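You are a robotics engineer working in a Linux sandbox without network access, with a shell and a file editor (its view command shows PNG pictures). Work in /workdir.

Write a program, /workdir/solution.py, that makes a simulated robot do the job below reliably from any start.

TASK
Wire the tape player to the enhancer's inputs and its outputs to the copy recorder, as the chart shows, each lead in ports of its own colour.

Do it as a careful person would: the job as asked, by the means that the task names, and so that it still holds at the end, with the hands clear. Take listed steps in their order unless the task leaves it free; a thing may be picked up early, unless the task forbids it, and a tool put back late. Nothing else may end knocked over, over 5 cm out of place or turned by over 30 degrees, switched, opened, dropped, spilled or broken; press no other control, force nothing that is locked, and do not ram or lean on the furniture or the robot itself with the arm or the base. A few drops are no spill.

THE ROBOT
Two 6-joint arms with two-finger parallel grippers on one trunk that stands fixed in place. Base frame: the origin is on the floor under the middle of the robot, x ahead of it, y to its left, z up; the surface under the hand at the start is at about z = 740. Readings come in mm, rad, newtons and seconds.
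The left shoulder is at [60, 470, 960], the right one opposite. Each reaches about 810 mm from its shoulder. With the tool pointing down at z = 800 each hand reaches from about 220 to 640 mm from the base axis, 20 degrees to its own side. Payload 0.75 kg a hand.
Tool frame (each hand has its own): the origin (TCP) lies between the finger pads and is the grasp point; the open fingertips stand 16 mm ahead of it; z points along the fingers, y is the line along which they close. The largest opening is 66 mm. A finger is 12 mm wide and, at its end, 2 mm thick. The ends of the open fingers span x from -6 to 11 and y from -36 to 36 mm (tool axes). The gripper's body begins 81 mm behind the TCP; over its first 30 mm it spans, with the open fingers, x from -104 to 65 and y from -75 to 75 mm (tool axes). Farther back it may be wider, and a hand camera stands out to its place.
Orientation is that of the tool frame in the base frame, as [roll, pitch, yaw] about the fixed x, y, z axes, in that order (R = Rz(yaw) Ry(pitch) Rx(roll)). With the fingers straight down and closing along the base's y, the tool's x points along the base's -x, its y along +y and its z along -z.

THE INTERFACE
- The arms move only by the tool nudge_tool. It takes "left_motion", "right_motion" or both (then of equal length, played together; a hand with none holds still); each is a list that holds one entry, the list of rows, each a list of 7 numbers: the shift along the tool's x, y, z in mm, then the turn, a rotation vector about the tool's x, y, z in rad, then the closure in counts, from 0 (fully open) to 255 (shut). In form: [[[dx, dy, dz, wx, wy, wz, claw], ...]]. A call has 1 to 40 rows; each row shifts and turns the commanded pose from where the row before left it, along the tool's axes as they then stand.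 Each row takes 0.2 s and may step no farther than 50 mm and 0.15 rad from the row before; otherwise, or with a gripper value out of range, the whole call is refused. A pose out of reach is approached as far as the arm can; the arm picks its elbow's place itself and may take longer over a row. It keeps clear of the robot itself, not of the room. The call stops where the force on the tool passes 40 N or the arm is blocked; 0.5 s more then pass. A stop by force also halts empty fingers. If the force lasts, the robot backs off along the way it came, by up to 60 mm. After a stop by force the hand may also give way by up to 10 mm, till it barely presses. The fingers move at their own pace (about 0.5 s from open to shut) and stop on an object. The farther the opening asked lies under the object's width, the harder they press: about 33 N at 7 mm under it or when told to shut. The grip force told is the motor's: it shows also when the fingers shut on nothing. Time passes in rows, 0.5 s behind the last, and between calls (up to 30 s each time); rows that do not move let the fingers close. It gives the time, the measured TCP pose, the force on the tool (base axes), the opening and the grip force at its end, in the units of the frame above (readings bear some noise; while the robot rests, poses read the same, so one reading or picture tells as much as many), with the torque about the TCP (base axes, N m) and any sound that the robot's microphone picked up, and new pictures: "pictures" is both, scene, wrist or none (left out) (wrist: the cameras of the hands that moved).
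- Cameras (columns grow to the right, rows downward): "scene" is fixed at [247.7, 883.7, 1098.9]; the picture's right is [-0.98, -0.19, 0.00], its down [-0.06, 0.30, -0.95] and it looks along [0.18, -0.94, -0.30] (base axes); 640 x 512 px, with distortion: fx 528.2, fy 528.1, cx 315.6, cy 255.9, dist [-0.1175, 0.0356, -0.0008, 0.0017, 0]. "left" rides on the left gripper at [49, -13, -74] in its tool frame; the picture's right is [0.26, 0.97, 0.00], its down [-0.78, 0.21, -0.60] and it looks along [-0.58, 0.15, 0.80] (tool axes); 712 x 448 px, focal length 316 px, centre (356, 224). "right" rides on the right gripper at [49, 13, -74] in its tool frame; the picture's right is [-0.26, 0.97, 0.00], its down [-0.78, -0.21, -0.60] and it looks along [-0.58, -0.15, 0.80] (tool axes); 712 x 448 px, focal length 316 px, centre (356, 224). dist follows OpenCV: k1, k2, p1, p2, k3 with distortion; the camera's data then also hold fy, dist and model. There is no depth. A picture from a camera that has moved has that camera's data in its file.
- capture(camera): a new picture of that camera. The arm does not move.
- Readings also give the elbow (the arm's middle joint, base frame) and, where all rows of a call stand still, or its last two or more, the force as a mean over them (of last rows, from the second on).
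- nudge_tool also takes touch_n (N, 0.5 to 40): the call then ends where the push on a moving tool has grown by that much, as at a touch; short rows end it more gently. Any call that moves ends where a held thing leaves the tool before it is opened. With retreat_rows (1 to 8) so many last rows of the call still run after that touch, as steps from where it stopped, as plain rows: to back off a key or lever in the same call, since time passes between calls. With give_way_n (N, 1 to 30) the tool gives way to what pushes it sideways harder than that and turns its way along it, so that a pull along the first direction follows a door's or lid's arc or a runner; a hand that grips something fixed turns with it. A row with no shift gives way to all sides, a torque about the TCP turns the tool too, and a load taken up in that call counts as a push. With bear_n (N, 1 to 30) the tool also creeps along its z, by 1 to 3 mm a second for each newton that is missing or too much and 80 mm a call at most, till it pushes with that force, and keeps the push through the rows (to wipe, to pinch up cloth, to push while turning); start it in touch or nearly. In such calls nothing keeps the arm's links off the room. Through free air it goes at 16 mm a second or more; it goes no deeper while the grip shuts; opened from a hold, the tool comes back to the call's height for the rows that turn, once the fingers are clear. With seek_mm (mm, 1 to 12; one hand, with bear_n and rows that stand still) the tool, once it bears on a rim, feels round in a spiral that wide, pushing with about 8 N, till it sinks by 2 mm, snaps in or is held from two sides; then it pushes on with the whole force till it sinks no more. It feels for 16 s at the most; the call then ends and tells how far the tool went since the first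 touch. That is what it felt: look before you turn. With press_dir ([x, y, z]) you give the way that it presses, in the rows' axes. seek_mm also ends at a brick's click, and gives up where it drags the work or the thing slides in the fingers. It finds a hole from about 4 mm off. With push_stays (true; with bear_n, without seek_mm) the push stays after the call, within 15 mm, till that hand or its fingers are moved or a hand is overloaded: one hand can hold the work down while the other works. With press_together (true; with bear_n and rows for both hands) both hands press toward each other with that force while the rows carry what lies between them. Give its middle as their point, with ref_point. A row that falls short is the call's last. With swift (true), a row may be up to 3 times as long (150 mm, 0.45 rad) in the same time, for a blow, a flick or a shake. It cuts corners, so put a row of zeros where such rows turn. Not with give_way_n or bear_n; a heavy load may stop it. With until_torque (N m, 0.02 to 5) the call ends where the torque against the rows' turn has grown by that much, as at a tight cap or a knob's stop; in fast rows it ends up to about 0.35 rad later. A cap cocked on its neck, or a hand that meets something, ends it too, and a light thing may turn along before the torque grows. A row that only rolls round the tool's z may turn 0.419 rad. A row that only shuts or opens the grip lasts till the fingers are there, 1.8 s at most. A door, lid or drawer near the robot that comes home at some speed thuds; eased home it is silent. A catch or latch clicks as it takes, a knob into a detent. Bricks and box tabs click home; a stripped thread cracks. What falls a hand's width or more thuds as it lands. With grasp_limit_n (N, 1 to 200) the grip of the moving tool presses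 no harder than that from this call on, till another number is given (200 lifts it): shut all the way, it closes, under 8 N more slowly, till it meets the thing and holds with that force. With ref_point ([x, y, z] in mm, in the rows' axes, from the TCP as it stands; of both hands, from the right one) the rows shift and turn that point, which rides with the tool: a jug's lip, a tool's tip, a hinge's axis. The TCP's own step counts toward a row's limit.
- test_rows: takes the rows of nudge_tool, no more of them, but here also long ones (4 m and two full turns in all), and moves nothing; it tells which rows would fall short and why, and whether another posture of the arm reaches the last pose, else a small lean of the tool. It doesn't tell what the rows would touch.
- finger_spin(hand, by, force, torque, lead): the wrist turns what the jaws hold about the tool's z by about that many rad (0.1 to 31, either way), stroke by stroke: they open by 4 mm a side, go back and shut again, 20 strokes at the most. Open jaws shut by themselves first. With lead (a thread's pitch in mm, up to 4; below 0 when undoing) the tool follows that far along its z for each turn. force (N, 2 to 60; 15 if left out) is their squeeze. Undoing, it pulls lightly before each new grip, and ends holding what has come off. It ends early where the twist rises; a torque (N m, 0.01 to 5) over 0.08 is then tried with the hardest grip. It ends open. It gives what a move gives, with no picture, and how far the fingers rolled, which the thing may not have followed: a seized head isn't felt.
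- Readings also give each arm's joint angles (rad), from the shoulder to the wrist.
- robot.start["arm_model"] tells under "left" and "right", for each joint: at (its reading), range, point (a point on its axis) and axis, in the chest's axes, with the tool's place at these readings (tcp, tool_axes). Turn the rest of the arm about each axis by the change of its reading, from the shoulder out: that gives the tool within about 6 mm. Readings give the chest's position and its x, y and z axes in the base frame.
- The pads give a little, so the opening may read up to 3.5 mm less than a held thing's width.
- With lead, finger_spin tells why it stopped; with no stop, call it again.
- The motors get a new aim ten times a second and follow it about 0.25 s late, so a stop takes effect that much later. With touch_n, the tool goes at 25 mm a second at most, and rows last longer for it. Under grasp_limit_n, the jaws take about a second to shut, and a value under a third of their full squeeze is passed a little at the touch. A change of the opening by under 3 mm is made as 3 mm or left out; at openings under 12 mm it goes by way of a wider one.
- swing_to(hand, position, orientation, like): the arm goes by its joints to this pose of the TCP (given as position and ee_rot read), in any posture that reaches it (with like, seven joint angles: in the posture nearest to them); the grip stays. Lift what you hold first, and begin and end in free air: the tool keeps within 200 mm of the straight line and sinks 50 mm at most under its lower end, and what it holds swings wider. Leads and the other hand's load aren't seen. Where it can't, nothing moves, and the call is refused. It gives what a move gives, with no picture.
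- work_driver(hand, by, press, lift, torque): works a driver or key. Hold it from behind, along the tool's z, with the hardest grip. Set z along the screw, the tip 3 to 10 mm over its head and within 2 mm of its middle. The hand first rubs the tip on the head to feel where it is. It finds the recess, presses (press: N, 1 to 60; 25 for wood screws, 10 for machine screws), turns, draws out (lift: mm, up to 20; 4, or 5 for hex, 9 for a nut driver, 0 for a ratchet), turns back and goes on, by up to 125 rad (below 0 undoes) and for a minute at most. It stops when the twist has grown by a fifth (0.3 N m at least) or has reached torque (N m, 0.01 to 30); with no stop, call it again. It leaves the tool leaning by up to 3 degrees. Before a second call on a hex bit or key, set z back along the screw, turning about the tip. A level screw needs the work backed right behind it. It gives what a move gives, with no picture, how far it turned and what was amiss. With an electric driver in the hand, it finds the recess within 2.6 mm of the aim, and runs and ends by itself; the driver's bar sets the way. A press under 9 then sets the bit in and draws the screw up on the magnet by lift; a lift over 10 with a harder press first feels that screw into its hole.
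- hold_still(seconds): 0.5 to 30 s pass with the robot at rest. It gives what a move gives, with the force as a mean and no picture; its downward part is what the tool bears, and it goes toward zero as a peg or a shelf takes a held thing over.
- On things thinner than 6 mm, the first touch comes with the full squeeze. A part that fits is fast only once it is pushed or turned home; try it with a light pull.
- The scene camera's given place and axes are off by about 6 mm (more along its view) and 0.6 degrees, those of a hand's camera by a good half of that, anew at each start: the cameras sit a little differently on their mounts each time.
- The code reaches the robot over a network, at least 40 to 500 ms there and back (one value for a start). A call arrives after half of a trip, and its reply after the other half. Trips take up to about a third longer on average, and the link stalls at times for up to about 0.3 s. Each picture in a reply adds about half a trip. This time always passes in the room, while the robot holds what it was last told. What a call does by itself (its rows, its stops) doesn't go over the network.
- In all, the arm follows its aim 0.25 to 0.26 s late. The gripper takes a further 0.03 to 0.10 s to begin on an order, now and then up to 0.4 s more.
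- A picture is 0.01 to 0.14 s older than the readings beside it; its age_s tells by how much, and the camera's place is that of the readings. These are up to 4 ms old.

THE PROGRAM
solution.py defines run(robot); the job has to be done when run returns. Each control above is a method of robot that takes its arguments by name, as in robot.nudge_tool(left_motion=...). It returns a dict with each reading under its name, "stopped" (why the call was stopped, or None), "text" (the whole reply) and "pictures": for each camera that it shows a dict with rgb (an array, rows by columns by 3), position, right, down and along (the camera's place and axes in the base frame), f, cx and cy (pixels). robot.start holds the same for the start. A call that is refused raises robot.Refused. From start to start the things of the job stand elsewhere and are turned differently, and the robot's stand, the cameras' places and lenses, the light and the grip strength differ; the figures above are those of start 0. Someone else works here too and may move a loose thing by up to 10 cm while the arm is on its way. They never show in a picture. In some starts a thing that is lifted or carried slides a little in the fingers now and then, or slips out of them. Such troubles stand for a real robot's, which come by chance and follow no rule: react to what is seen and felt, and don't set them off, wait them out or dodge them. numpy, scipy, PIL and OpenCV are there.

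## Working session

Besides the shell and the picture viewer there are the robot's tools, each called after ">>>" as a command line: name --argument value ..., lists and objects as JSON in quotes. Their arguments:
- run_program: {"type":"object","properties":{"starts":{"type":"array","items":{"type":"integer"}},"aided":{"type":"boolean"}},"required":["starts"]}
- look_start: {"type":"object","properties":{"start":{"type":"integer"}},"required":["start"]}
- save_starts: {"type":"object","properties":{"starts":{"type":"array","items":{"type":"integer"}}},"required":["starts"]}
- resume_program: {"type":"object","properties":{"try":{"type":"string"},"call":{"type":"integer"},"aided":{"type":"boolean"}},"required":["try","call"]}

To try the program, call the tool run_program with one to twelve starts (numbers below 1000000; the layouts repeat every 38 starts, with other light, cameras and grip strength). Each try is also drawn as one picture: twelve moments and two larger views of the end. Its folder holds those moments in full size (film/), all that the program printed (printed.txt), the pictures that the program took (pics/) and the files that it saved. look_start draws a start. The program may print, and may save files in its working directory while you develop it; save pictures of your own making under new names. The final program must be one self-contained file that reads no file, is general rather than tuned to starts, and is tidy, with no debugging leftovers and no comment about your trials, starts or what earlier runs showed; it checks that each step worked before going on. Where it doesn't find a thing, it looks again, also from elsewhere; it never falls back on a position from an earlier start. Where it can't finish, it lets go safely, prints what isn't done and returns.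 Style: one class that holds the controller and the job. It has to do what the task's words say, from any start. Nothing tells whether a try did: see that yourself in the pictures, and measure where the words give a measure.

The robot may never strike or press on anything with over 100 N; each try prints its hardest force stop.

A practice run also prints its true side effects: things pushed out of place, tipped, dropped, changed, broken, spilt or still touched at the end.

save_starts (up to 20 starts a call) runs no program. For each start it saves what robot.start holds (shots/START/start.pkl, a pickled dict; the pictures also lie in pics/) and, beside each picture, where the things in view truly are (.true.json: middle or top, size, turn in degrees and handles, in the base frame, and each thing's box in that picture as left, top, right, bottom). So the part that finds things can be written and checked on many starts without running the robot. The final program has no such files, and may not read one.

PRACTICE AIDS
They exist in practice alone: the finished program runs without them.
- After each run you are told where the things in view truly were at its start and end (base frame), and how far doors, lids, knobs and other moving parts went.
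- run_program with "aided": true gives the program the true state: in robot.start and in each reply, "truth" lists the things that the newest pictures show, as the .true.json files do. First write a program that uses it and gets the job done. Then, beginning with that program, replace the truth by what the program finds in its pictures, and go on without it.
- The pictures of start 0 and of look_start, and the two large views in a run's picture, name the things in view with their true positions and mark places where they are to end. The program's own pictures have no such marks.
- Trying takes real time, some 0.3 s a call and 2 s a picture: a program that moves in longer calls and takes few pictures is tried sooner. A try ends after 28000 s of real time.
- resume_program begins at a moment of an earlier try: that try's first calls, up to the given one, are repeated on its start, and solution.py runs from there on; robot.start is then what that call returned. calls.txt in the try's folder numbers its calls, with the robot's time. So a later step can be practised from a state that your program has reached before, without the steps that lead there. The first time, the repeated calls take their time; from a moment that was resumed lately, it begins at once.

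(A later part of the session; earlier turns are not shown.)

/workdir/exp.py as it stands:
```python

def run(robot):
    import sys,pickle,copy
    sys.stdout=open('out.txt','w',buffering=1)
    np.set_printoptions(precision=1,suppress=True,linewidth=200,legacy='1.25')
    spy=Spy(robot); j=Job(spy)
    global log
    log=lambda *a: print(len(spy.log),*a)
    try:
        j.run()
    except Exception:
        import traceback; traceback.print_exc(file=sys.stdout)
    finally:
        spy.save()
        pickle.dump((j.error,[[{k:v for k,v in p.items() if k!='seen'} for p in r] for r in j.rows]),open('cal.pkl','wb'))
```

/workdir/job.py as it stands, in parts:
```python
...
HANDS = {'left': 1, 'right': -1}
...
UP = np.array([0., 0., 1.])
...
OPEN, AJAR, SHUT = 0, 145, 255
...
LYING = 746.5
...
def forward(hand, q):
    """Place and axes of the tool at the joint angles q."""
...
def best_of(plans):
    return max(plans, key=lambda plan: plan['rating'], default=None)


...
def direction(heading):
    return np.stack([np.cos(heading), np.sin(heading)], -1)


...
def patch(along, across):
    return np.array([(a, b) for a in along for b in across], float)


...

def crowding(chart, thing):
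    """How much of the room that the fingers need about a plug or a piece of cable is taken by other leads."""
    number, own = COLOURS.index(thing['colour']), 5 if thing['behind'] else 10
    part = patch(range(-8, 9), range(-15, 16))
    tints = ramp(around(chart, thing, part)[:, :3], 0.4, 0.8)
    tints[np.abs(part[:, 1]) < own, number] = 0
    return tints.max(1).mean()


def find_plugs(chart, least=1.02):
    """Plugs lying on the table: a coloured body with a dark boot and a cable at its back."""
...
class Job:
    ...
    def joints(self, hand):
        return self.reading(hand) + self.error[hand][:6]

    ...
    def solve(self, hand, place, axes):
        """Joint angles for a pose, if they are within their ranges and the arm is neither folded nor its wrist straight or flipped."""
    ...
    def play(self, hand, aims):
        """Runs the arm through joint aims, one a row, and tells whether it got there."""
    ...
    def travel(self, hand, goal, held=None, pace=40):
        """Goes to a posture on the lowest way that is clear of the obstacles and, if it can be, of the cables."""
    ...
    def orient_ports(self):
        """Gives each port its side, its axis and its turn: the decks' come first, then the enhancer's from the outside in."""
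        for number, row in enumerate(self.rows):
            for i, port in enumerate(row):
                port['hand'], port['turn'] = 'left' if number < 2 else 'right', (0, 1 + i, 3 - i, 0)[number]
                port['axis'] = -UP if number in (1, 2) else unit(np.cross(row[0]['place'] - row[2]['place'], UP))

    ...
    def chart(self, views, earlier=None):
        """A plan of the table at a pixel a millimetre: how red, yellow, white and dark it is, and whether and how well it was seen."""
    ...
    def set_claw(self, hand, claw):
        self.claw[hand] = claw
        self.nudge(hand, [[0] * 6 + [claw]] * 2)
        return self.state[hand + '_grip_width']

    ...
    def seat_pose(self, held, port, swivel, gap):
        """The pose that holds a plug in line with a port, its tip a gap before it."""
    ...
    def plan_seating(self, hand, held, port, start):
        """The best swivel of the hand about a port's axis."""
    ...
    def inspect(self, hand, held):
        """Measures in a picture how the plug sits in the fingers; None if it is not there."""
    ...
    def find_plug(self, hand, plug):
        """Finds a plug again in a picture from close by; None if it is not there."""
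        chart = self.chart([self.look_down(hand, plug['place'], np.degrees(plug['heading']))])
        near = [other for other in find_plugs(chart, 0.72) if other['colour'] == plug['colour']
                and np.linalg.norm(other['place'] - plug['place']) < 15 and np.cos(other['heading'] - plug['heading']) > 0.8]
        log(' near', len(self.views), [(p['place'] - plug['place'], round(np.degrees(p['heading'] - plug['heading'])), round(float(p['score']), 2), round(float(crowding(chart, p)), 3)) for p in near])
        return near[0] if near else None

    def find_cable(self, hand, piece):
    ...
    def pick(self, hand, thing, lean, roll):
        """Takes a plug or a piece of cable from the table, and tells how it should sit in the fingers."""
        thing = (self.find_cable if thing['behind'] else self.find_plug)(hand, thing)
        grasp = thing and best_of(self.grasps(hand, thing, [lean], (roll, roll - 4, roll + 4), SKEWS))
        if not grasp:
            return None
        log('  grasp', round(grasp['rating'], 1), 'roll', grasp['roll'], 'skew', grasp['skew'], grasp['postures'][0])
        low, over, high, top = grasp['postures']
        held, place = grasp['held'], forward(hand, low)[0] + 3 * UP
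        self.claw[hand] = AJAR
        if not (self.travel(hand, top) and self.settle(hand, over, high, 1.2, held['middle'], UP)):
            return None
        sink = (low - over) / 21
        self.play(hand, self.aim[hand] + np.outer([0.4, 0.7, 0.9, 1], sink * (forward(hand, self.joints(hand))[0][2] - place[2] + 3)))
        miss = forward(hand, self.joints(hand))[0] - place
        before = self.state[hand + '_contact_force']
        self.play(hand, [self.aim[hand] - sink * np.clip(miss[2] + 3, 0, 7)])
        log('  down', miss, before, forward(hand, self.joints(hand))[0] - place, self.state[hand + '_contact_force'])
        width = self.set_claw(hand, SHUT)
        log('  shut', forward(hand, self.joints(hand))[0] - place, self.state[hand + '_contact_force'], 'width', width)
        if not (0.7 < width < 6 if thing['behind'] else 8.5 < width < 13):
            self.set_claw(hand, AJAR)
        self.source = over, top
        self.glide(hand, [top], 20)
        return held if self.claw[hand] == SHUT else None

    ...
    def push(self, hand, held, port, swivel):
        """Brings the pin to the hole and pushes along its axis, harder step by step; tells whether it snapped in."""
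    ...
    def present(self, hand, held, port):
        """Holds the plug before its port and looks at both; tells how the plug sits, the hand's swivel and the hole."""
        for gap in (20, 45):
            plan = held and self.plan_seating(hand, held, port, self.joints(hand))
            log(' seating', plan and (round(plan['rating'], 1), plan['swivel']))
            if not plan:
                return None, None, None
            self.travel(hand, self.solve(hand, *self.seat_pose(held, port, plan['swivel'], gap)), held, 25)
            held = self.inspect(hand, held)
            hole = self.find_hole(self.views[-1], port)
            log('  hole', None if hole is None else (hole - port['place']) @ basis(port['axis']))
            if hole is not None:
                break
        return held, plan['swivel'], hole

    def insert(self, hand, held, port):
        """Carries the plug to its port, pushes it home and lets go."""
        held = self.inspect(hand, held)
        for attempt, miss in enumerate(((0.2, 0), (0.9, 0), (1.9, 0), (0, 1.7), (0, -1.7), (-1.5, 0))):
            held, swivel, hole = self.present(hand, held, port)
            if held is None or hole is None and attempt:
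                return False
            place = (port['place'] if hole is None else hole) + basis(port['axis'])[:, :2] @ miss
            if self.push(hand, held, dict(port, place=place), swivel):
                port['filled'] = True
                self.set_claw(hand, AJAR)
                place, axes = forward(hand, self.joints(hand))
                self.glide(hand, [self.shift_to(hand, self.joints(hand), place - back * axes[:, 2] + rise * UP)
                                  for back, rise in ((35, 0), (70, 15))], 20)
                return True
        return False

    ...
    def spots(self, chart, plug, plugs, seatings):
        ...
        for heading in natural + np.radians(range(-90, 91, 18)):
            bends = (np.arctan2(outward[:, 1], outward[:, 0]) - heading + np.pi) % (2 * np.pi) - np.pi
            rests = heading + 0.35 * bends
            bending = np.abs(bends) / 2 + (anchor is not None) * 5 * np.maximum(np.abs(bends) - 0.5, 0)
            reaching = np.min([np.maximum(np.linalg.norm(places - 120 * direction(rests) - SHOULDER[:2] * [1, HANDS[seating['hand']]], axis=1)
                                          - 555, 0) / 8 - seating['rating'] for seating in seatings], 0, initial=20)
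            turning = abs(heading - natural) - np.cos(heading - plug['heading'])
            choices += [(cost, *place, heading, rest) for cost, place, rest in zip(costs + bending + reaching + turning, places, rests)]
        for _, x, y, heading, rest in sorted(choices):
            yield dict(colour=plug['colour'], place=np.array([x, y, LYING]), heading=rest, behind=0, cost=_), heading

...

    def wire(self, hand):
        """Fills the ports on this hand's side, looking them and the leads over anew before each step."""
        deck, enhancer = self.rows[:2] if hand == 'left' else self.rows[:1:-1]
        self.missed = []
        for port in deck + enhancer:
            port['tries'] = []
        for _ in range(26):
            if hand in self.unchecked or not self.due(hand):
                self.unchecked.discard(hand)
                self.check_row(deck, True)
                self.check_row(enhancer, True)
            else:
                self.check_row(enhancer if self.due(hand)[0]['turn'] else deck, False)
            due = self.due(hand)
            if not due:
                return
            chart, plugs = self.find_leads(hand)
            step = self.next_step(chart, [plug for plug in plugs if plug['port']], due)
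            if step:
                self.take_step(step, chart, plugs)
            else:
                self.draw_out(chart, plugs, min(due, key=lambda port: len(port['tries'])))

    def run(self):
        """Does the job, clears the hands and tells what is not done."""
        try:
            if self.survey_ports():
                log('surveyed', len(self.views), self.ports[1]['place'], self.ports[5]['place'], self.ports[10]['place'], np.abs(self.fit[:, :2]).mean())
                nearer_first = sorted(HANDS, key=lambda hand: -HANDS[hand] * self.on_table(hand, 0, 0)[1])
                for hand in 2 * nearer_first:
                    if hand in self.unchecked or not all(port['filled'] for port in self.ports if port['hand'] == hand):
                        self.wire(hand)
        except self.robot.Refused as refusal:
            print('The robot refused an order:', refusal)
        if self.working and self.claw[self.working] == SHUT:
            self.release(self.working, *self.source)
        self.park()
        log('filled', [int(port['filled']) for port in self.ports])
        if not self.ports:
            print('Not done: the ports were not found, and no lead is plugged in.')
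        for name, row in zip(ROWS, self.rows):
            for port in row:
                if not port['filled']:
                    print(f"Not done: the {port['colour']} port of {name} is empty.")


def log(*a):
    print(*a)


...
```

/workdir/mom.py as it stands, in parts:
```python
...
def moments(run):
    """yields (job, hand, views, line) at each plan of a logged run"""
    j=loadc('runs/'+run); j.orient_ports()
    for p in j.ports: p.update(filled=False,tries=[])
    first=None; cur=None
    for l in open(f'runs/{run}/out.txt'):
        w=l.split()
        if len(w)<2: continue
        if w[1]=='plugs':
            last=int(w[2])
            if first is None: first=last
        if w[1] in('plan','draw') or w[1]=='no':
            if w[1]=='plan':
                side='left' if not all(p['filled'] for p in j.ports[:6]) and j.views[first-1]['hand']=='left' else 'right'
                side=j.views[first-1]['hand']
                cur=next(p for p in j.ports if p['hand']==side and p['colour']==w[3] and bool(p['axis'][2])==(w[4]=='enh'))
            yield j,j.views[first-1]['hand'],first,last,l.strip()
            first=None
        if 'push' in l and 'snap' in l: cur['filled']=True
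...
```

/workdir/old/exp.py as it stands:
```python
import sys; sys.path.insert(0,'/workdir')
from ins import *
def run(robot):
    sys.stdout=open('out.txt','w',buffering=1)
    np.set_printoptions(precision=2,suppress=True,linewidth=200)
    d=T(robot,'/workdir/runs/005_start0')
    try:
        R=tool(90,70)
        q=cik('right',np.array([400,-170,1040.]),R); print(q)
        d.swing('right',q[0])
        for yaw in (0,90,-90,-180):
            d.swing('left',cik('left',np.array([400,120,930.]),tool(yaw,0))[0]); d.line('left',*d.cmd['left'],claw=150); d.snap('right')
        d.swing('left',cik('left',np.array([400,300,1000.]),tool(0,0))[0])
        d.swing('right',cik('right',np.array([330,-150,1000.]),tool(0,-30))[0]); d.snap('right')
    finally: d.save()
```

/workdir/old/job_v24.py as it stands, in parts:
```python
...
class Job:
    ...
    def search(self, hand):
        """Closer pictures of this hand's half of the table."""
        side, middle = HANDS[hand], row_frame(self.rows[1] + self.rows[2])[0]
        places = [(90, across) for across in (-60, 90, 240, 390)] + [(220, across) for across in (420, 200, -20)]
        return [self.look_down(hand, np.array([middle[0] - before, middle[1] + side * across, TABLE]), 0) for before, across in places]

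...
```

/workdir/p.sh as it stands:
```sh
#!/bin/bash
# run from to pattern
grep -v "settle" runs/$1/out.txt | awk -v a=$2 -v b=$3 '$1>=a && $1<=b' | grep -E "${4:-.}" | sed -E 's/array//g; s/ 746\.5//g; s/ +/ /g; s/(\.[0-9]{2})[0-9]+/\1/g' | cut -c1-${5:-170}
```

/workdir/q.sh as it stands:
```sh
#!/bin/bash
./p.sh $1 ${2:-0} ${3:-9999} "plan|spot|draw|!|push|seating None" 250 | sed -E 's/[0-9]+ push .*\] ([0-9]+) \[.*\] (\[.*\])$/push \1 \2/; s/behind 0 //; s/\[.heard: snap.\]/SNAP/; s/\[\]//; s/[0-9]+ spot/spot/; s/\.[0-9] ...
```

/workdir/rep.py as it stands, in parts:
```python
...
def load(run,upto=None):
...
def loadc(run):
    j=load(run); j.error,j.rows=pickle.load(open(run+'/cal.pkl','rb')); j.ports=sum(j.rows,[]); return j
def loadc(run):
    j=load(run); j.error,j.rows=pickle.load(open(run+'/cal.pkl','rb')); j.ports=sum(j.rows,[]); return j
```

View /workdir/v/a.png

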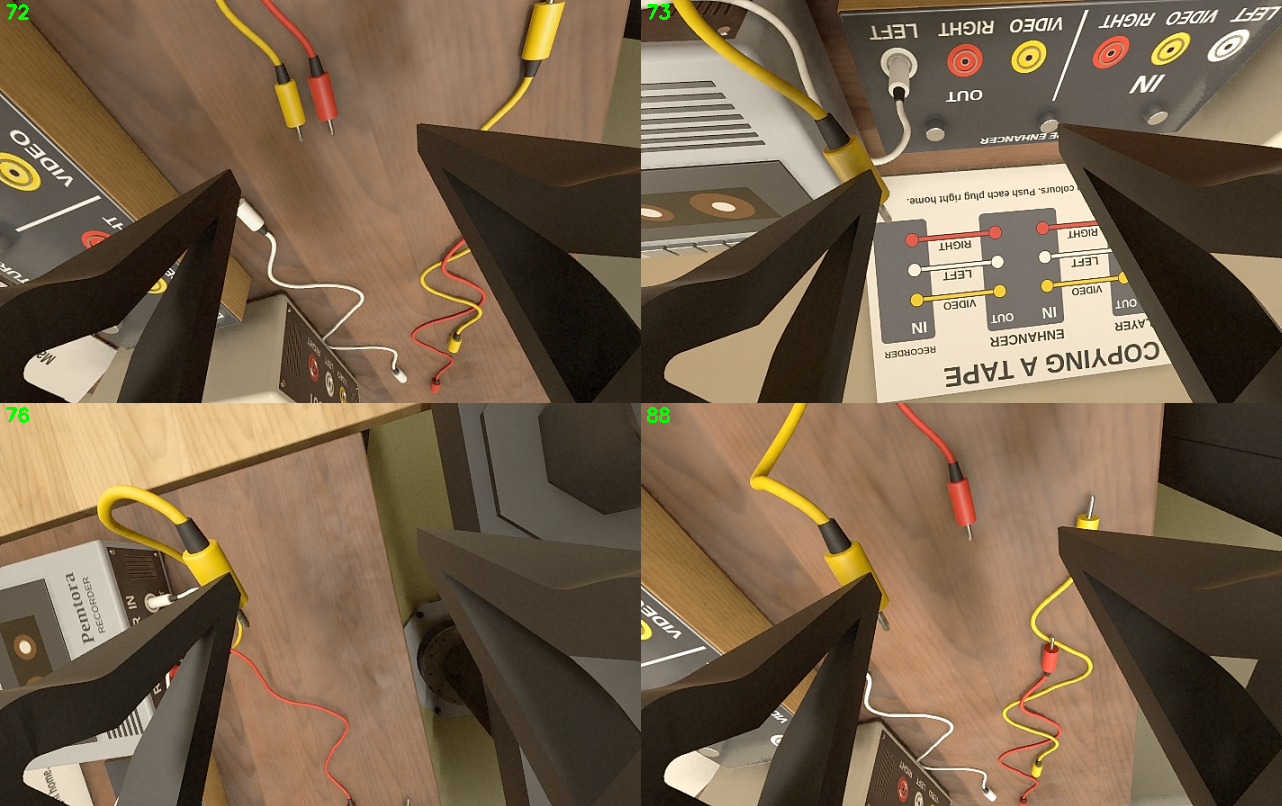

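```bash
cd /workdir; cat > t18.py <<'E'
import re,glob,numpy as np
Z=[]
for f in sorted(glob.glob('runs/02[78]*/out.txt')):
    if '028_start60' in f: continue
    L=open(f).read().split('\n')
    for k,l in enumerate(L):
        w=l.split()
        if len(w)>1 and w[1]=='plan': kind='plug' if 'behind 0' in l else 'cable'
        if len(w)>1 and w[1]=='draw': kind='cable'
        if len(w)>1 and w[1]=='down':
            v=[float(x) for x in re.findall(r'-?\d+\.?\d*',l.split('down')[1])]
            Z.append((kind=='plug',v[2],v[5],v[8],float(L[k+1].split()[-1])))
            if v[2]>4.5: print(f[5:16],w[0],kind,v[:6],v[8],L[k+1].split()[-1])
Z=np.array(Z)
for k in (1,0): print(k,len(Z[Z[:,0]==k]),np.percentile(Z[Z[:,0]==k][:,1:4],[5,50,95,99],axis=0).round(1).T)
E
python3 t18.py; grep -h -A0 "relocate" runs/028_*/out.txt | wc -l; for r in 61 73 72; do echo $r; grep -E "surveyed" runs/028_start$r/out.txt; python3 -c "
import pickle,numpy as np
e,r=pickle.load(open('runs/028_start$r/cal.pkl','rb')); P=sum(r,[]); print([P[i]['place'].round() for i in (1,5,10)])"; done; ./p.sh 028_start69 465 495 . 200 | grep -v plugs
```

```text
027_start52 494 plug [-0.0, -2.6, 16.0, -7.9, 0.6, 7.1] 18.1 0.2
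027_start52 555 plug [0.8, -3.3, 15.4, -8.9, 1.0, 7.8] 17.6 0.0
027_start62 170 cable [-0.4, -0.6, 8.4, 0.8, 0.5, 3.5] 12.8 0.0
027_start66 73 plug [2.4, -0.8, 5.1, -7.0, 5.2, 9.4] 3.8 11.5
1 423 [[-1.4  0.1  2.   3.8]
 [ 4.6  9.2 17.5 24.1]
 [-1.4  0.1  2.   3.9]]
0 18 [[-1.1  0.6  4.6  7.6]
 [ 4.6 13.4 21.3 29.9]
 [-0.8  0.6  5.4 11.3]]
9
61
54 surveyed 27 [436.1 146.9 790.2] [ 474.5 -126.9  790.1] [ 442.7 -447.2  789.7] 0.5534358636977992
[array([436., 147., 790.]), array([ 474., -127.,  790.]), array([ 443., -447.,  790.])]
73
60 surveyed 30 [493.8 315.8 789.8] [517.7  36.8 789.7] [ 484.3 -287.3  790.2] 0.6614273219416849
[array([494., 316., 790.]), array([518.,  37., 790.]), array([ 484., -287.,  790.])]
72
60 surveyed 30 [485.3 262.4 789.5] [533.8  -1.9 789.7] [ 493.1 -327.5  790.2] 0.8760917209183147
[array([485., 262., 789.]), array([534.,  -2., 790.]), array([ 493., -327.,  790.])]
468 down [ 1.2 0.5 -0.4] [-5.2, -10.9, 5.4] [1.4 1. 0.3] [-1.1, -2.4, 3.2]
469 shut [2. 1.9 0.6] [1.1, 1.7, 0.4] width 11.7
472 inspect 123 [ 2.3 -0.7 13.5] [-0.5 43. ] 0.89 11.7
472 seating (6.5, 20)
474 inspect 124 [ 3. -0.5 12.9] [-0.1 43.3] 0.72 11.7
474 hole [ 0.6 -2.3 0. ]
483 push [([-0.3, 1.8, 1.5]), 1.3, 1.3, 6.8, 9.6, 9.6, 14.7] [-1.2 -0.4 14.7] 16 [-17.0, -0.5, -0.8] ['heard: snap']
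484 ! ['stopped in row 1 (right hand): the arm was blocked; the commanded pose is now the measured one']
489 check 125 1 [(0, 1), (0, 1), (0, 1)]
```

```bash
cd /workdir; ./q.sh 028_start72; ./q.sh 028_start85 | grep -v "direct push [0-9]* SNAP$";  ./q.sh 028_start65 | grep -v "direct push [0-9]* SNAP$"; ./q.sh 028_start73 | grep -v "direct push [0-9]* SNAP$"; ./q.sh 028_start71 | grep -v "direct push [0-9]* SNAP$"; grep -h " grasp " runs/028_*/out.txt | awk '{print $5,$7}' | sort | uniq -c | sort -rn | head -12 | paste -sd' '
```

```text
71 right yellow deck [ 392 -447. ] 16 37 0 direct push 7 push 7 push 7 push 7 push 7 push 16 SNAP
158 right white deck [ 253. -353 ] 2 40 -7 shift spot -2 ('right', 8) [ 280. -487 ] -90 -94 1
183 right red deck [ 240 -419 ] 13 42 0 direct push 13 SNAP
218 right white deck [ 299 -438 ] 10 37 0 direct push 7 push 7 push 7 push 7 push 7 push 16 SNAP
309 right white enh [305 -92] 3 behind 58 0 0 shift spot -1 ('right', 8) [355. -67] 108 107 9
332 right white enh [364 -63] 9 42 0 direct push 13 SNAP
367 right red enh [324. -83] 13 42 0 direct push 13 SNAP
405 right yellow enh [433 -58] 46 37 0 direct push 13 SNAP
457 left yellow deck [339 333] 16 37 0 direct push 19 SNAP
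496 left red deck [289 405] 16 37 0 direct push 16 SNAP
531 left white deck [370. 360] 16 32 0 direct push 19 SNAP
569 left white enh [390. 28] 13 32 0 direct push 10 push 13 SNAP
619 left red enh [333 31] 9 10 0 shift spot -3 ('left', 8) [280. 32] -108 -115 1
644 left red enh [278 32] 3 10 0 shift spot -0 ('left', 8) [280. 17] -126 -126 2
668 left yellow enh [329 27] 0 behind 88 0 0 shift spot -3 ('left', 8) [310. 92] -108 -111 2
691 left yellow enh [276 100] 10 37 0 direct push 7 push 10 spot -2 ('left', 8) [280. 137] -126 -127 1
749 left yellow enh [270 126] 4 42 0 direct push 16 SNAP
788 left red enh [246 6] 4 37 0 direct push 16 SNAP
349 left yellow enh [511 -62] 36 40 0 shift spot -1 ('left', 8) [ 341 -129 ] -72 -87 2
374 left white deck [505 292] 44 37 0 direct push 25 push 28 SNAP
535 left red enh [323 -59] 8 20 0 shift spot -2 ('left', 7) [311 -54] -108 -115 33
562 left yellow enh [398 -26] 8 37 0 direct push 10 spot -3 ('left', 8) [431 -54] -90 -94 3
606 left yellow enh [429 -50] 0 37 7 direct 617 seating None spot -2 ('left', 7) [416 -54] -90 -95 23
671 left red enh [311 -57] 8 32 0 direct spot -2 ('right', 8) [ 371 -129 ] -90 -98 3
90 left white enh [406 103] 39 10 0 shift spot -4 ('left', 8) [355. 106] -108 -103 37
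189 left yellow deck [273 385] 14 32 0 direct push 7 push 7 push 7 push 7 push 7 push 16 SNAP
280 left red deck [227 440] 3 0 21 shift spot -4 ('left', 8) [280. 466] 90 87 1
541 right white deck [ 197. -410 ] 0 behind 128 15 0 shift spot -3 ('right', 8) [ 280. -427 ] -108 -98 1
564 right white deck [ 258 -418 ] 10 37 0 direct push 10 push 10 push 10 push 10 push 19 SNAP
143 left red deck [264 425] 14 37 0 direct push 7 push 7 push 7 push 13 SNAP
251 left yellow enh [360 63] 14 42 0 direct push 7 push 7 push 16 SNAP
441 right white deck [ 273 -373. ] 15 32 0 direct push 7 push 7 push 7 push 7 push 16 SNAP
106 right red deck [ 399 -429 ] 16 37 0 direct push 7 spot -4 ('right', 8) [ 375. -486 ] -90 -94 1
182 right red deck [ 376 -470. ] 10 37 0 direct push 7 push 16 SNAP
264 right yellow enh [396. -91] 9 10 0 shift spot -3 ('right', 8) [ 330. -141 ] 108 115 1
288 right yellow enh [ 332. -143 ] 3 10 0 shift spot -3 ('right', 8) [ 315. -216 ] 126 132 1
312 right red enh [359 -69. ] 16 37 0 direct push 7 push 16 SNAP
584 left red enh [311 -13] 16 37 0 direct push 7 push 16 SNAP
    151 0 0       7 0 10       6 0 20       6 0 -20       4 0 -10       3 7 20       2 4 10       2 -3 0       2 -3 -10       2 -11 -20       1 4 20       1 4 0
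```

```bash
cd /workdir; cat > t19.py <<'E'
import re,glob,numpy as np,collections
np.set_printoptions(precision=2,suppress=True,linewidth=200)
OLD=[(0,0),(0,0),(0,1.7),(0,-1.7),(1.7,0),(-1.7,0)]; NEW=[(0.2,0),(0.9,0),(1.9,0),(0,1.7),(0,-1.7),(-1.5,0)]
R=[]; T=collections.defaultdict(lambda:[0,0])
for f in sorted(glob.glob('runs/02[678]*/out.txt')):
    O=NEW if '028' in f else OLD
    for l in open(f):
        w=l.split()
        if len(w)<2: continue
        if w[1]=='plan': kind=w[4]; hand=w[2]; k=-1; new=False; lean=int(w[-3])
        if w[1]=='hole': new=True
        if w[1]=='push':
            k+=new; first=new; new=False
            v=re.search(r'\] \[([^\[\]]*)\] \d+ ',l); r=np.array([float(x) for x in v.group(1).split()])
            ok='snap' in l or r[2]>7.5
            if first: T[kind,'028' in f,k][0]+=1; T[kind,'028' in f,k][1]+=ok
            if 'snap' in l: R.append((f[5:16],kind,hand,k,lean,np.array(O[k])+r[:2]))
for k in sorted(T): print(k,T[k],end='; ')
print()
for kind in ('deck','enh'):
    for hand in ('left','right'):
        A=np.array([r[5] for r in R if r[1:3]==(kind,hand)]); print(kind,hand,len(A),A.mean(0),A.std(0))
        G=collections.defaultdict(list)
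        for r in R:
            if r[1:3]==(kind,hand): G[r[0]].append(r[5])
        print('   within',np.sqrt(np.mean([np.var(g,0,ddof=1) for g in G.values() if len(g)>1],0)))
    for k in range(6):
        A=np.array([r[5] for r in R if r[1]==kind and r[3]==k and r[0][:3]=='028'])
        if len(A): print('  attempt',k,len(A),A.mean(0),A.std(0))
for run in ('028_start72','028_start65','028_start73'):
    print(run,' '.join(f"{r[2][0]}{r[1][0]}{r[3]}{r[5].round(1)}" for r in R if r[0]==run))
E
python3 t19.py
```

```text
('deck', False, 0) [145, np.int64(134)]; ('deck', False, 1) [10, np.int64(9)]; ('deck', False, 2) [1, 1]; ('deck', True, 0) [73, np.int64(62)]; ('deck', True, 1) [10, np.int64(2)]; ('deck', True, 2) [8, np.int64(0)]; ('deck', True, 3) [8, np.int64(2)]; ('deck', True, 4) [6, np.int64(2)]; ('deck', True, 5) [4, 4]; ('enh', False, 0) [143, np.int64(99)]; ('enh', False, 1) [46, np.int64(25)]; ('enh', False, 2) [21, np.int64(7)]; ('enh', False, 3) [13, np.int64(1)]; ('enh', False, 4) [12, np.int64(10)]; ('enh', False, 5) [4, np.int64(1)]; ('enh', True, 0) [72, np.int64(59)]; ('enh', True, 1) [13, np.int64(11)]; ('enh', True, 2) [1, 1]; 
deck left 107 [ 0.48 -0.08] [0.56 0.73]
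   within [0.56 0.58]
deck right 109 [0.38 0.15] [0.62 0.76]
   within [0.58 0.57]
  attempt 0 62 [ 0.42 -0.02] [0.56 0.64]
  attempt 1 2 [0.3  0.45] [0.4  0.45]
  attempt 3 2 [0.9  1.15] [0.2  0.15]
  attempt 4 2 [ 0.65 -0.6 ] [0.15 0.1 ]
  attempt 5 4 [-0.32 -0.1 ] [0.31 0.45]
enh left 90 [-0.54 -0.13] [0.87 0.68]
   within [0.78 0.54]
enh right 114 [-0.37 -0.18] [0.82 0.64]
   within [0.75 0.59]
  attempt 0 58 [-0.22 -0.29] [0.88 0.7 ]
  attempt 1 11 [-0.65 -0.35] [0.67 0.52]
  attempt 2 1 [ 0.8 -0.2] [0. 0.]
028_start72 rd5[-0.5  0.1] rd0[-0.3  0.6] rd5[-0.4  0.5] re0[0.7 0.5] re0[ 1.5 -0.3] re0[-0.6 -1.1] ld0[ 0.5 -0.1] ld0[ 0.2 -0.1] ld0[0.9 0.2] le1[-1.8 -0.4] le0[ 1.2 -1.4] le0[ 0.6 -1.8]
028_start65 ld0[ 0.  -0.5] ld5[ 0.2 -0.7] ld0[ 0.2 -1.5] le0[ 1.5 -0.1] le0[-0.2  1. ] le0[0.3 0.6] rd0[ 0.9 -0.2] rd0[ 0.8 -0.8] rd4[ 0.8 -0.5] re0[1.2 0.6] re0[-1.1  1. ] re0[-1.1  0.1]
028_start73 ld0[0.1 0.7] ld0[0.6 1.3] ld3[0.7 1.3] le0[ 0.8 -1. ] le2[ 0.8 -0.2] le0[-1.  -1.1] rd0[0.8 1.2] rd0[0.  0.5] rd4[ 0.5 -0.7] re0[-0.1  0. ] re0[ 0.1 -1.4] re0[0.4 0.1]
```

```bash
cd /workdir; f='inspect|seating|hole|push|shut|plan'; ./p.sh 028_start85 562 700 "$f" 150 | cut -c1-120; echo; ./p.sh 028_start72 691 748 "$f" 120; echo; ./p.sh 028_start71 106 180 "$f" 120
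```

```text
562 plan left yellow enh [398.5 -26.7] 8.7 behind 0 37 0 direct
570 shut [ 2.2 -0.7 1.7] [-6.6, 7.2, 1.9] width 11.5
573 inspect 156 [-0.7 1.6 15.6] [ 2.5 41.3] 0.74 11.5
573 seating (7.9, 10)
575 inspect 157 [-0.8 2.8 18.1] [ 5.3 44.2] 0.87 11.5
575 hole None
575 seating (8.2, 15)
577 inspect 158 [-0.7 2.9 18.7] [ 5. 45.4] 0.88 11.5
577 hole None
586 push [([ 0.4, -0.1, 2.8]), 2.7, 3.2, 3.8, 4.0] [-1.9 0.3 4. ] 10 [3.5, -4.1, 12.4] []
588 seating (8.1, 15)
590 inspect 159 [-0.9 2.9 19.2] [ 4.8 40.8] 0.92 11.5
590 hole None
590 seating (8.4, 15)
592 inspect 160 [-1. 2.7 18.9] [ 4.2 39.7] 0.9 11.5
592 hole None
606 plan left yellow enh [429.1 -50.3] 0.6 behind 0 37 7 direct
614 shut [ 2.9 -1.4 1.6] [4.6, -3.4, 2.0] width 11.5
617 inspect 167 [ 4.3 1.7 10.5] [ 3.6 58.2] 0.66 11.5
617 seating None
631 plan right yellow enh [414.9 -47.1] -4.0 behind 0 37 0 direct
640 shut [ 1.4 0.4 -0.3] [-5.0, -9.4, 3.0] width 11.5
643 inspect 174 [ 1.7 -1.1 14.5] [-1. 37.3] 0.82 11.5
643 seating (7.7, 0)
645 inspect 175 [ 1.8 -1. 14.4] [-1.6 37.4] 0.98 11.8
645 hole None
645 seating (8.8, 0)
647 inspect 176 [ 1.8 -1. 14.4] [-1.5 37.6] 1.03 11.8
647 hole [-0.1 0.9 0. ]
657 push [([-1.6, 1.9, -1.7]), 4.7, 6.1, 10.6, 12.8, 13.5, 17.4] [-0.8 -0.1 17.4] 16 [5.6, 7.0, 12.7] ['heard: snap']
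671 plan left red enh [311.5 -57.1] 8.1 behind 0 32 0 direct
679 shut [ 2.2 -0.3 0.8] [-3.3, 5.1, 4.2] width 11.8
682 inspect 183 [ 2.3 1.7 15.6] [ 2.3 31.9] 0.77 11.8
682 seating (5.5, 25)
684 inspect 184 [ 2.5 1.6 15.4] [ 1.8 31.2] 0.87 11.8
684 hole [-0.1 -1.8 0. ]
684 seating (5.9, 25)
686 inspect 185 [ 2.4 1.8 15.8] [ 2. 31.4] 0.89 11.8
686 hole [-1.2 -2.5 0. ]
686 seating (6.0, 25)
688 inspect 186 [ 2.2 2. 16.2] [ 2.5 31.4] 0.87 11.8
688 hole None
688 seating (6.0, 25)
690 inspect 187 [ 2.2 1.8 16. ] [ 1.8 31. ] 0.91 11.8
690 hole None

691 plan left yellow enh [276.7 100.9] 10.7 behind 0 37 0 direct
700 shut [ 1.4 -0.9 -1. ] [-1.7, 0.1, 2.8] width 11.5
703 inspect 168 [ 1.9 1. 10.7] [ 1.2 36.2] 0.76 11.5
703 seating (7.6, 0)
705 inspect 169 [ 2.4 1.4 11.3] [ 2.6 39. ] 0.85 11.5
705 hole None
705 seating (8.0, 0)
707 inspect 170 [ 2.4 1.5 11.6] [ 2.8 39.5] 0.89 11.5
707 hole None
716 push [([0.8, 1.6, 2.9]), 2.4, 3.4, 2.6] [-0.4 0.8 2.6] 7 [-4.4, 4.8, 12.6] []
718 seating (8.1, 0)
720 inspect 171 [ 1.5 1.3 11.6] [ 1.8 36.5] 0.86 11.5
720 hole [ 2.9 -0. 0. ]
729 push [([-0.6, 0.3, 2.4]), 2.8, 3.9, 3.5, 3.5] [-3.5 -0.6 3.5] 10 [-0.5, 1.3, 11.5] []
731 seating (8.3, 0)
733 inspect 172 [ 2.5 1.4 11.6] [ 2.8 39.8] 0.89 11.5
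733 hole None
733 seating (8.1, 0)
735 inspect 173 [ 1.7 1.3 11.5] [ 2.2 37.1] 0.87 11.5
735 hole None

106 plan right red deck [ 399.6 -429.7 ] 16.9 behind 0 37 0 direct
115 shut [-0.1 0.1 0.1] [-4.4, -1.2, 4.5] width 11.4
118 inspect 45 [ 2.9 -0.5 14.3] [ 0.1 37.3] 0.89 11.4
118 seating (7.2, -20)
120 inspect 46 [ 3.6 -0.4 13.2] [-0.7 37.4] 0.74 11.4
120 hole [ 0.6 -0.5 -0. ]
126 push [([ 0.8, -0.4, 1.4]), 1.8, 1.3, 2.0] [ 0.8 -0.3 2. ] 7 [-16.2, -2.4, 4.8] []
128 seating (7.2, -20)
130 inspect 47 [ 3.4 -0.4 13.4] [-0.5 37. ] 0.78 11.4
130 hole None
130 seating (7.2, -20)
132 inspect 48 [ 3.3 -0.4 13.6] [-0.6 36.9] 0.8 11.4
132 hole None
146 plan right white deck [ 307. -434.6 ] 16.7 behind 0 27 0 direct
154 shut [-0.5 -0.3 0.5] [1.2, 0.6, 5.1] width 11.8
157 inspect 55 [ 2.1 -0.3 14.2] [ 1.6 26.5] 0.89 11.8
157 seating (6.5, -20)
159 inspect 56 [ 3.2 -0.1 12.1] [ 0.1 27.2] 0.83 11.8
159 hole [ 0. -0.5 -0. ]
169 push [([ 0.3, -0.1, 3.7]), 4.5, 6.2, 8.3, 9.2, 10.5, 14.4] [ 0.2 0.3 14.4] 16 [-18.2, 0.5, -0.6] ['heard: snap']
```

```bash
cd /workdir; cat > t20.py <<'E'
import sys,pickle,cv2,numpy as np
ims=[]
for a in sys.argv[1:]:
    run,ids=a.split(':'); s,L=pickle.load(open(f'runs/{run}/log.pkl','rb'))
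    V=[s['pictures'][h]['rgb'] for h in ('left','right')]+[p['rgb'] for l in L for h,p in l['r']['pictures'].items() if h!='scene']
    for i in map(int,ids.split(',')):
        im=(255*(V[i-1][60:260,256:456,::-1]/255.)**.7).astype('uint8'); im=cv2.resize(im,(300,300),interpolation=cv2.INTER_CUBIC)
        cv2.putText(im,run[-2:]+' '+str(i),(2,16),0,0.55,(0,255,0),1); ims.append(im)
ims+=[ims[0]*0]*(-len(ims)%4)
cv2.imwrite('v/a.png',np.vstack([np.hstack(ims[i:i+4]) for i in range(0,len(ims),4)]))
E
python3 t20.py 028_start85:157,158,186 028_start72:169,170 028_start71:46,47,48; for r in runs/028_*; do echo -n "$(grep -c 'hole None' $r/out.txt)/$(grep -c ' hole ' $r/out.txt) "; done
```

```text
2/11 8/19 1/22 0/14 3/16 1/14 2/18 14/34 1/22 4/21 1/17 18/27 
```

View /workdir/v/a.png

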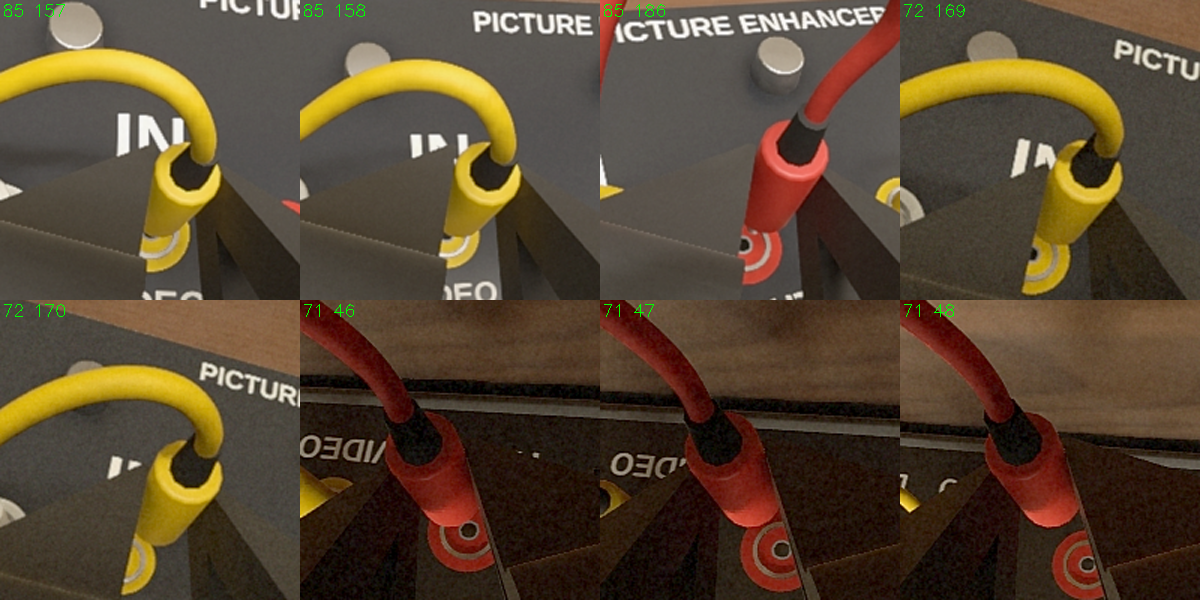

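```bash
cd /workdir; cat > ed28.py <<'E'
s=open('old/job_v27.py').read()
def rep(a,b,n=1):
    global s
    assert s.count(a)==n,(s.count(a),a)
    s=s.replace(a,b)
def between(a,b,new):
    global s
    i=s.index(a); j=s.index(b,i)
    s=s[:i]+new+s[j:]
rep("def crowding(chart, thing):","def crowding(chart, thing, margin=0):")
rep("part = patch(range(-8, 9), range(-15, 16))","part = patch(range(-8 - 2 * margin, 9), range(-15 - margin, 16 + margin))")
rep('''"""Finds a plug again in a picture from close by; None if it is not there."""''',
    '''"""Finds a plug again from close by, and aims a little aside if a finger would land on another; None if it is gone."""''')
rep('''        return near[0] if near else None
''','''        aims = [(dict(other, place=other['place'] + shift * np.r_[direction(other['heading'] + np.pi / 2), 0]), shift)
                for other in near[:1] for shift in (-5, -2.5, 0, 2.5, 5)]
        log('  dodge', [round(float(crowding(chart, aim, 4) + abs(shift) / 200), 3) for aim, shift in aims])
        return best_of(dict(aim, rating=-crowding(chart, aim, 4) - abs(shift) / 200) for aim, shift in aims)
''')
between("        sink = (low - over) / 21\n","        self.source = over, top",'''        sink = (low - over) / 21
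        self.play(hand, self.aim[hand] + np.outer([0.4, 0.7, 0.9, 1], sink * (forward(hand, self.joints(hand))[0][2] - floor)))
        short = forward(hand, self.joints(hand))[0][2] - floor
        log('  down', round(short - 3, 1), self.state[hand + '_contact_force'])
        if short < 10:
            self.play(hand, [self.aim[hand] - sink * np.clip(short, 0, 7)])
            width = self.set_claw(hand, SHUT)
            log('  shut', self.state[hand + '_contact_force'], 'width', width)
            if not (0.7 < width < 6 if thing['behind'] else 8.5 < width < 13):
                self.set_claw(hand, AJAR)
''')
rep("held, place = grasp['held'], forward(hand, low)[0] + 3 * UP","held, floor = grasp['held'], forward(hand, low)[0][2]")
between("        for gap in (20, 45):","            held = self.inspect(hand, held)\n            hole",'''        for gap, aside in ((23, 3), (38, 6)):
            plan = held and self.plan_seating(hand, held, port, self.joints(hand))
            log(' seating', plan and (round(plan['rating'], 1), plan['swivel']))
            if not plan:
                return None, None, None
            place, axes = self.seat_pose(held, port, plan['swivel'], gap)
            self.travel(hand, self.solve(hand, place - HANDS[hand] * aside * axes[:, 1], axes), held, 25)
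''')
between("        for attempt, miss in enumerate(","            if self.push(",'''        toward_hand = np.array([-1., 0., 0.]) if port['axis'][2] else UP
        for attempt, offset in enumerate(((0.5, 0), (1.2, 0), (0.3, 1.5), (0.3, -1.5), (2.1, 0), (-1, 0))):
            held, swivel, hole = self.present(hand, held, port)
            if held is None or hole is None and attempt:
                return False
            place = (port['place'] if hole is None else hole) + np.c_[toward_hand, np.cross(port['axis'], toward_hand)] @ offset
''')
rep('''        for _, x, y, heading, rest in sorted(choices):
            yield dict(colour=plug['colour'], place=np.array([x, y, LYING]), heading=rest, behind=0, cost=_), heading''',
'''        for cost, x, y, heading, rest in sorted(choices):
            yield dict(colour=plug['colour'], place=np.array([x, y, LYING]), heading=rest, behind=0, cost=cost), heading''')
rep("    def wire(self, hand):","    def wire(self, hand, most_steps):")
rep("for _ in range(26):","for _ in range(most_steps):")
rep("for hand in 2 * nearer_first:","for most_steps, hand in product((18, 8), nearer_first):")
rep("self.wire(hand)","self.wire(hand, most_steps)")
open('job.py','w').write(s)
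E
python3 ed28.py; cat > t21.py <<'E'
from mom import *
job.log=lambda *a:print('   ',*a) if a[0]=='  dodge' else 0
for run in sys.argv[1:]:
    j=loadc('runs/'+run); j.orient_ports()
    for p in j.ports: p['filled']=False
    for l in open(f'runs/{run}/out.txt'):
        w=l.replace('[','[ ').replace(']',' ]').split()
        if len(w)<3: continue
        if w[1]=='plan': col=w[3]; place=np.array([float(w[6]),float(w[7]),LYING]); call=int(w[0])
        if w[1]=='near' and w[2]!='cable' and call<int(250 if '60' in run else 900):
            ch=j.chart([j.views[int(w[2])-1]])
            P=[p for p in find_plugs(ch,0.72) if p['colour']==col and np.linalg.norm(p['place']-place)<15]
            if not P: continue
            o=P[0]; c=[crowding(ch,dict(o,place=o['place']+s*np.r_[direction(o['heading']+np.pi/2),0]),4)+abs(s)/200 for s in (-5,-2.5,0,2.5,5)]
            print(run[-2:],call,col[0],np.round(c,2) if np.argmin(c)!=2 or c[2]>0.02 else '',end='; ')
    print()
E
python3 t21.py 028_start60 028_start72 028_start85
```

```text
60 67 y ; 60 90 y ; 60 127 r ; 60 163 w ; 60 201 w ; 60 238 r [0.31 0.19 0.12 0.07 0.07]; 
72 71 y ; 72 158 w [0.15 0.12 0.11 0.12 0.11]; 72 183 r ; 72 218 w ; 72 332 w ; 72 367 r ; 72 405 y ; 72 457 y ; 72 496 r ; 72 531 w ; 72 569 w ; 72 619 r ; 72 644 r ; 72 691 y ; 72 749 y ; 72 788 r ; 
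85 65 y ; 85 103 r ; 85 156 w ; 85 207 w ; 85 244 r ; 85 292 y ; 85 349 y ; 85 374 w ; 85 421 y ; 85 462 r ; 85 499 w ; 85 535 r ; 85 562 y ; 85 606 y ; 85 631 y ; 85 671 r ; 85 704 r ; 
```

```bash
cd /workdir; python3 - <<'E'
s=open('job.py').read()
a="5 if thing['behind'] else 10\n"; assert s.count(a)==1
s=s.replace(a,"5 if thing['behind'] else 10 + margin\n")
open('job.py','w').write(s)
E
python3 t21.py 028_start60; cp job.py old/job_v28.py; cat job.py harness.py exp.py > solution.py; sed -n '/def pick/,/def hoist/p' job.py
```

```text
60 67 y ; 60 90 y ; 60 127 r ; 60 163 w ; 60 201 w ; 60 238 r [0.26 0.19 0.12 0.07 0.03]; 
    def pick(self, hand, thing, lean, roll):
        """Takes a plug or a piece of cable from the table, and tells how it should sit in the fingers."""
        thing = (self.find_cable if thing['behind'] else self.find_plug)(hand, thing)
        grasp = thing and best_of(self.grasps(hand, thing, [lean], (roll, roll - 4, roll + 4), SKEWS))
        if not grasp:
            return None
        log('  grasp', round(grasp['rating'], 1), 'roll', grasp['roll'], 'skew', grasp['skew'], grasp['postures'][0])
        low, over, high, top = grasp['postures']
        held, floor = grasp['held'], forward(hand, low)[0][2]
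        self.claw[hand] = AJAR
        if not (self.travel(hand, top) and self.settle(hand, over, high, 1.2, held['middle'], UP)):
            return None
        sink = (low - over) / 21
        self.play(hand, self.aim[hand] + np.outer([0.4, 0.7, 0.9, 1], sink * (forward(hand, self.joints(hand))[0][2] - floor)))
        short = forward(hand, self.joints(hand))[0][2] - floor
        log('  down', round(short - 3, 1), self.state[hand + '_contact_force'])
        if short < 10:
            self.play(hand, [self.aim[hand] - sink * np.clip(short, 0, 7)])
            width = self.set_claw(hand, SHUT)
            log('  shut', self.state[hand + '_contact_force'], 'width', width)
            if not (0.7 < width < 6 if thing['behind'] else 8.5 < width < 13):
                self.set_claw(hand, AJAR)
        self.source = over, top
        self.glide(hand, [top], 20)
        return held if self.claw[hand] == SHUT else None

    def hoist(self, hand, held):
```

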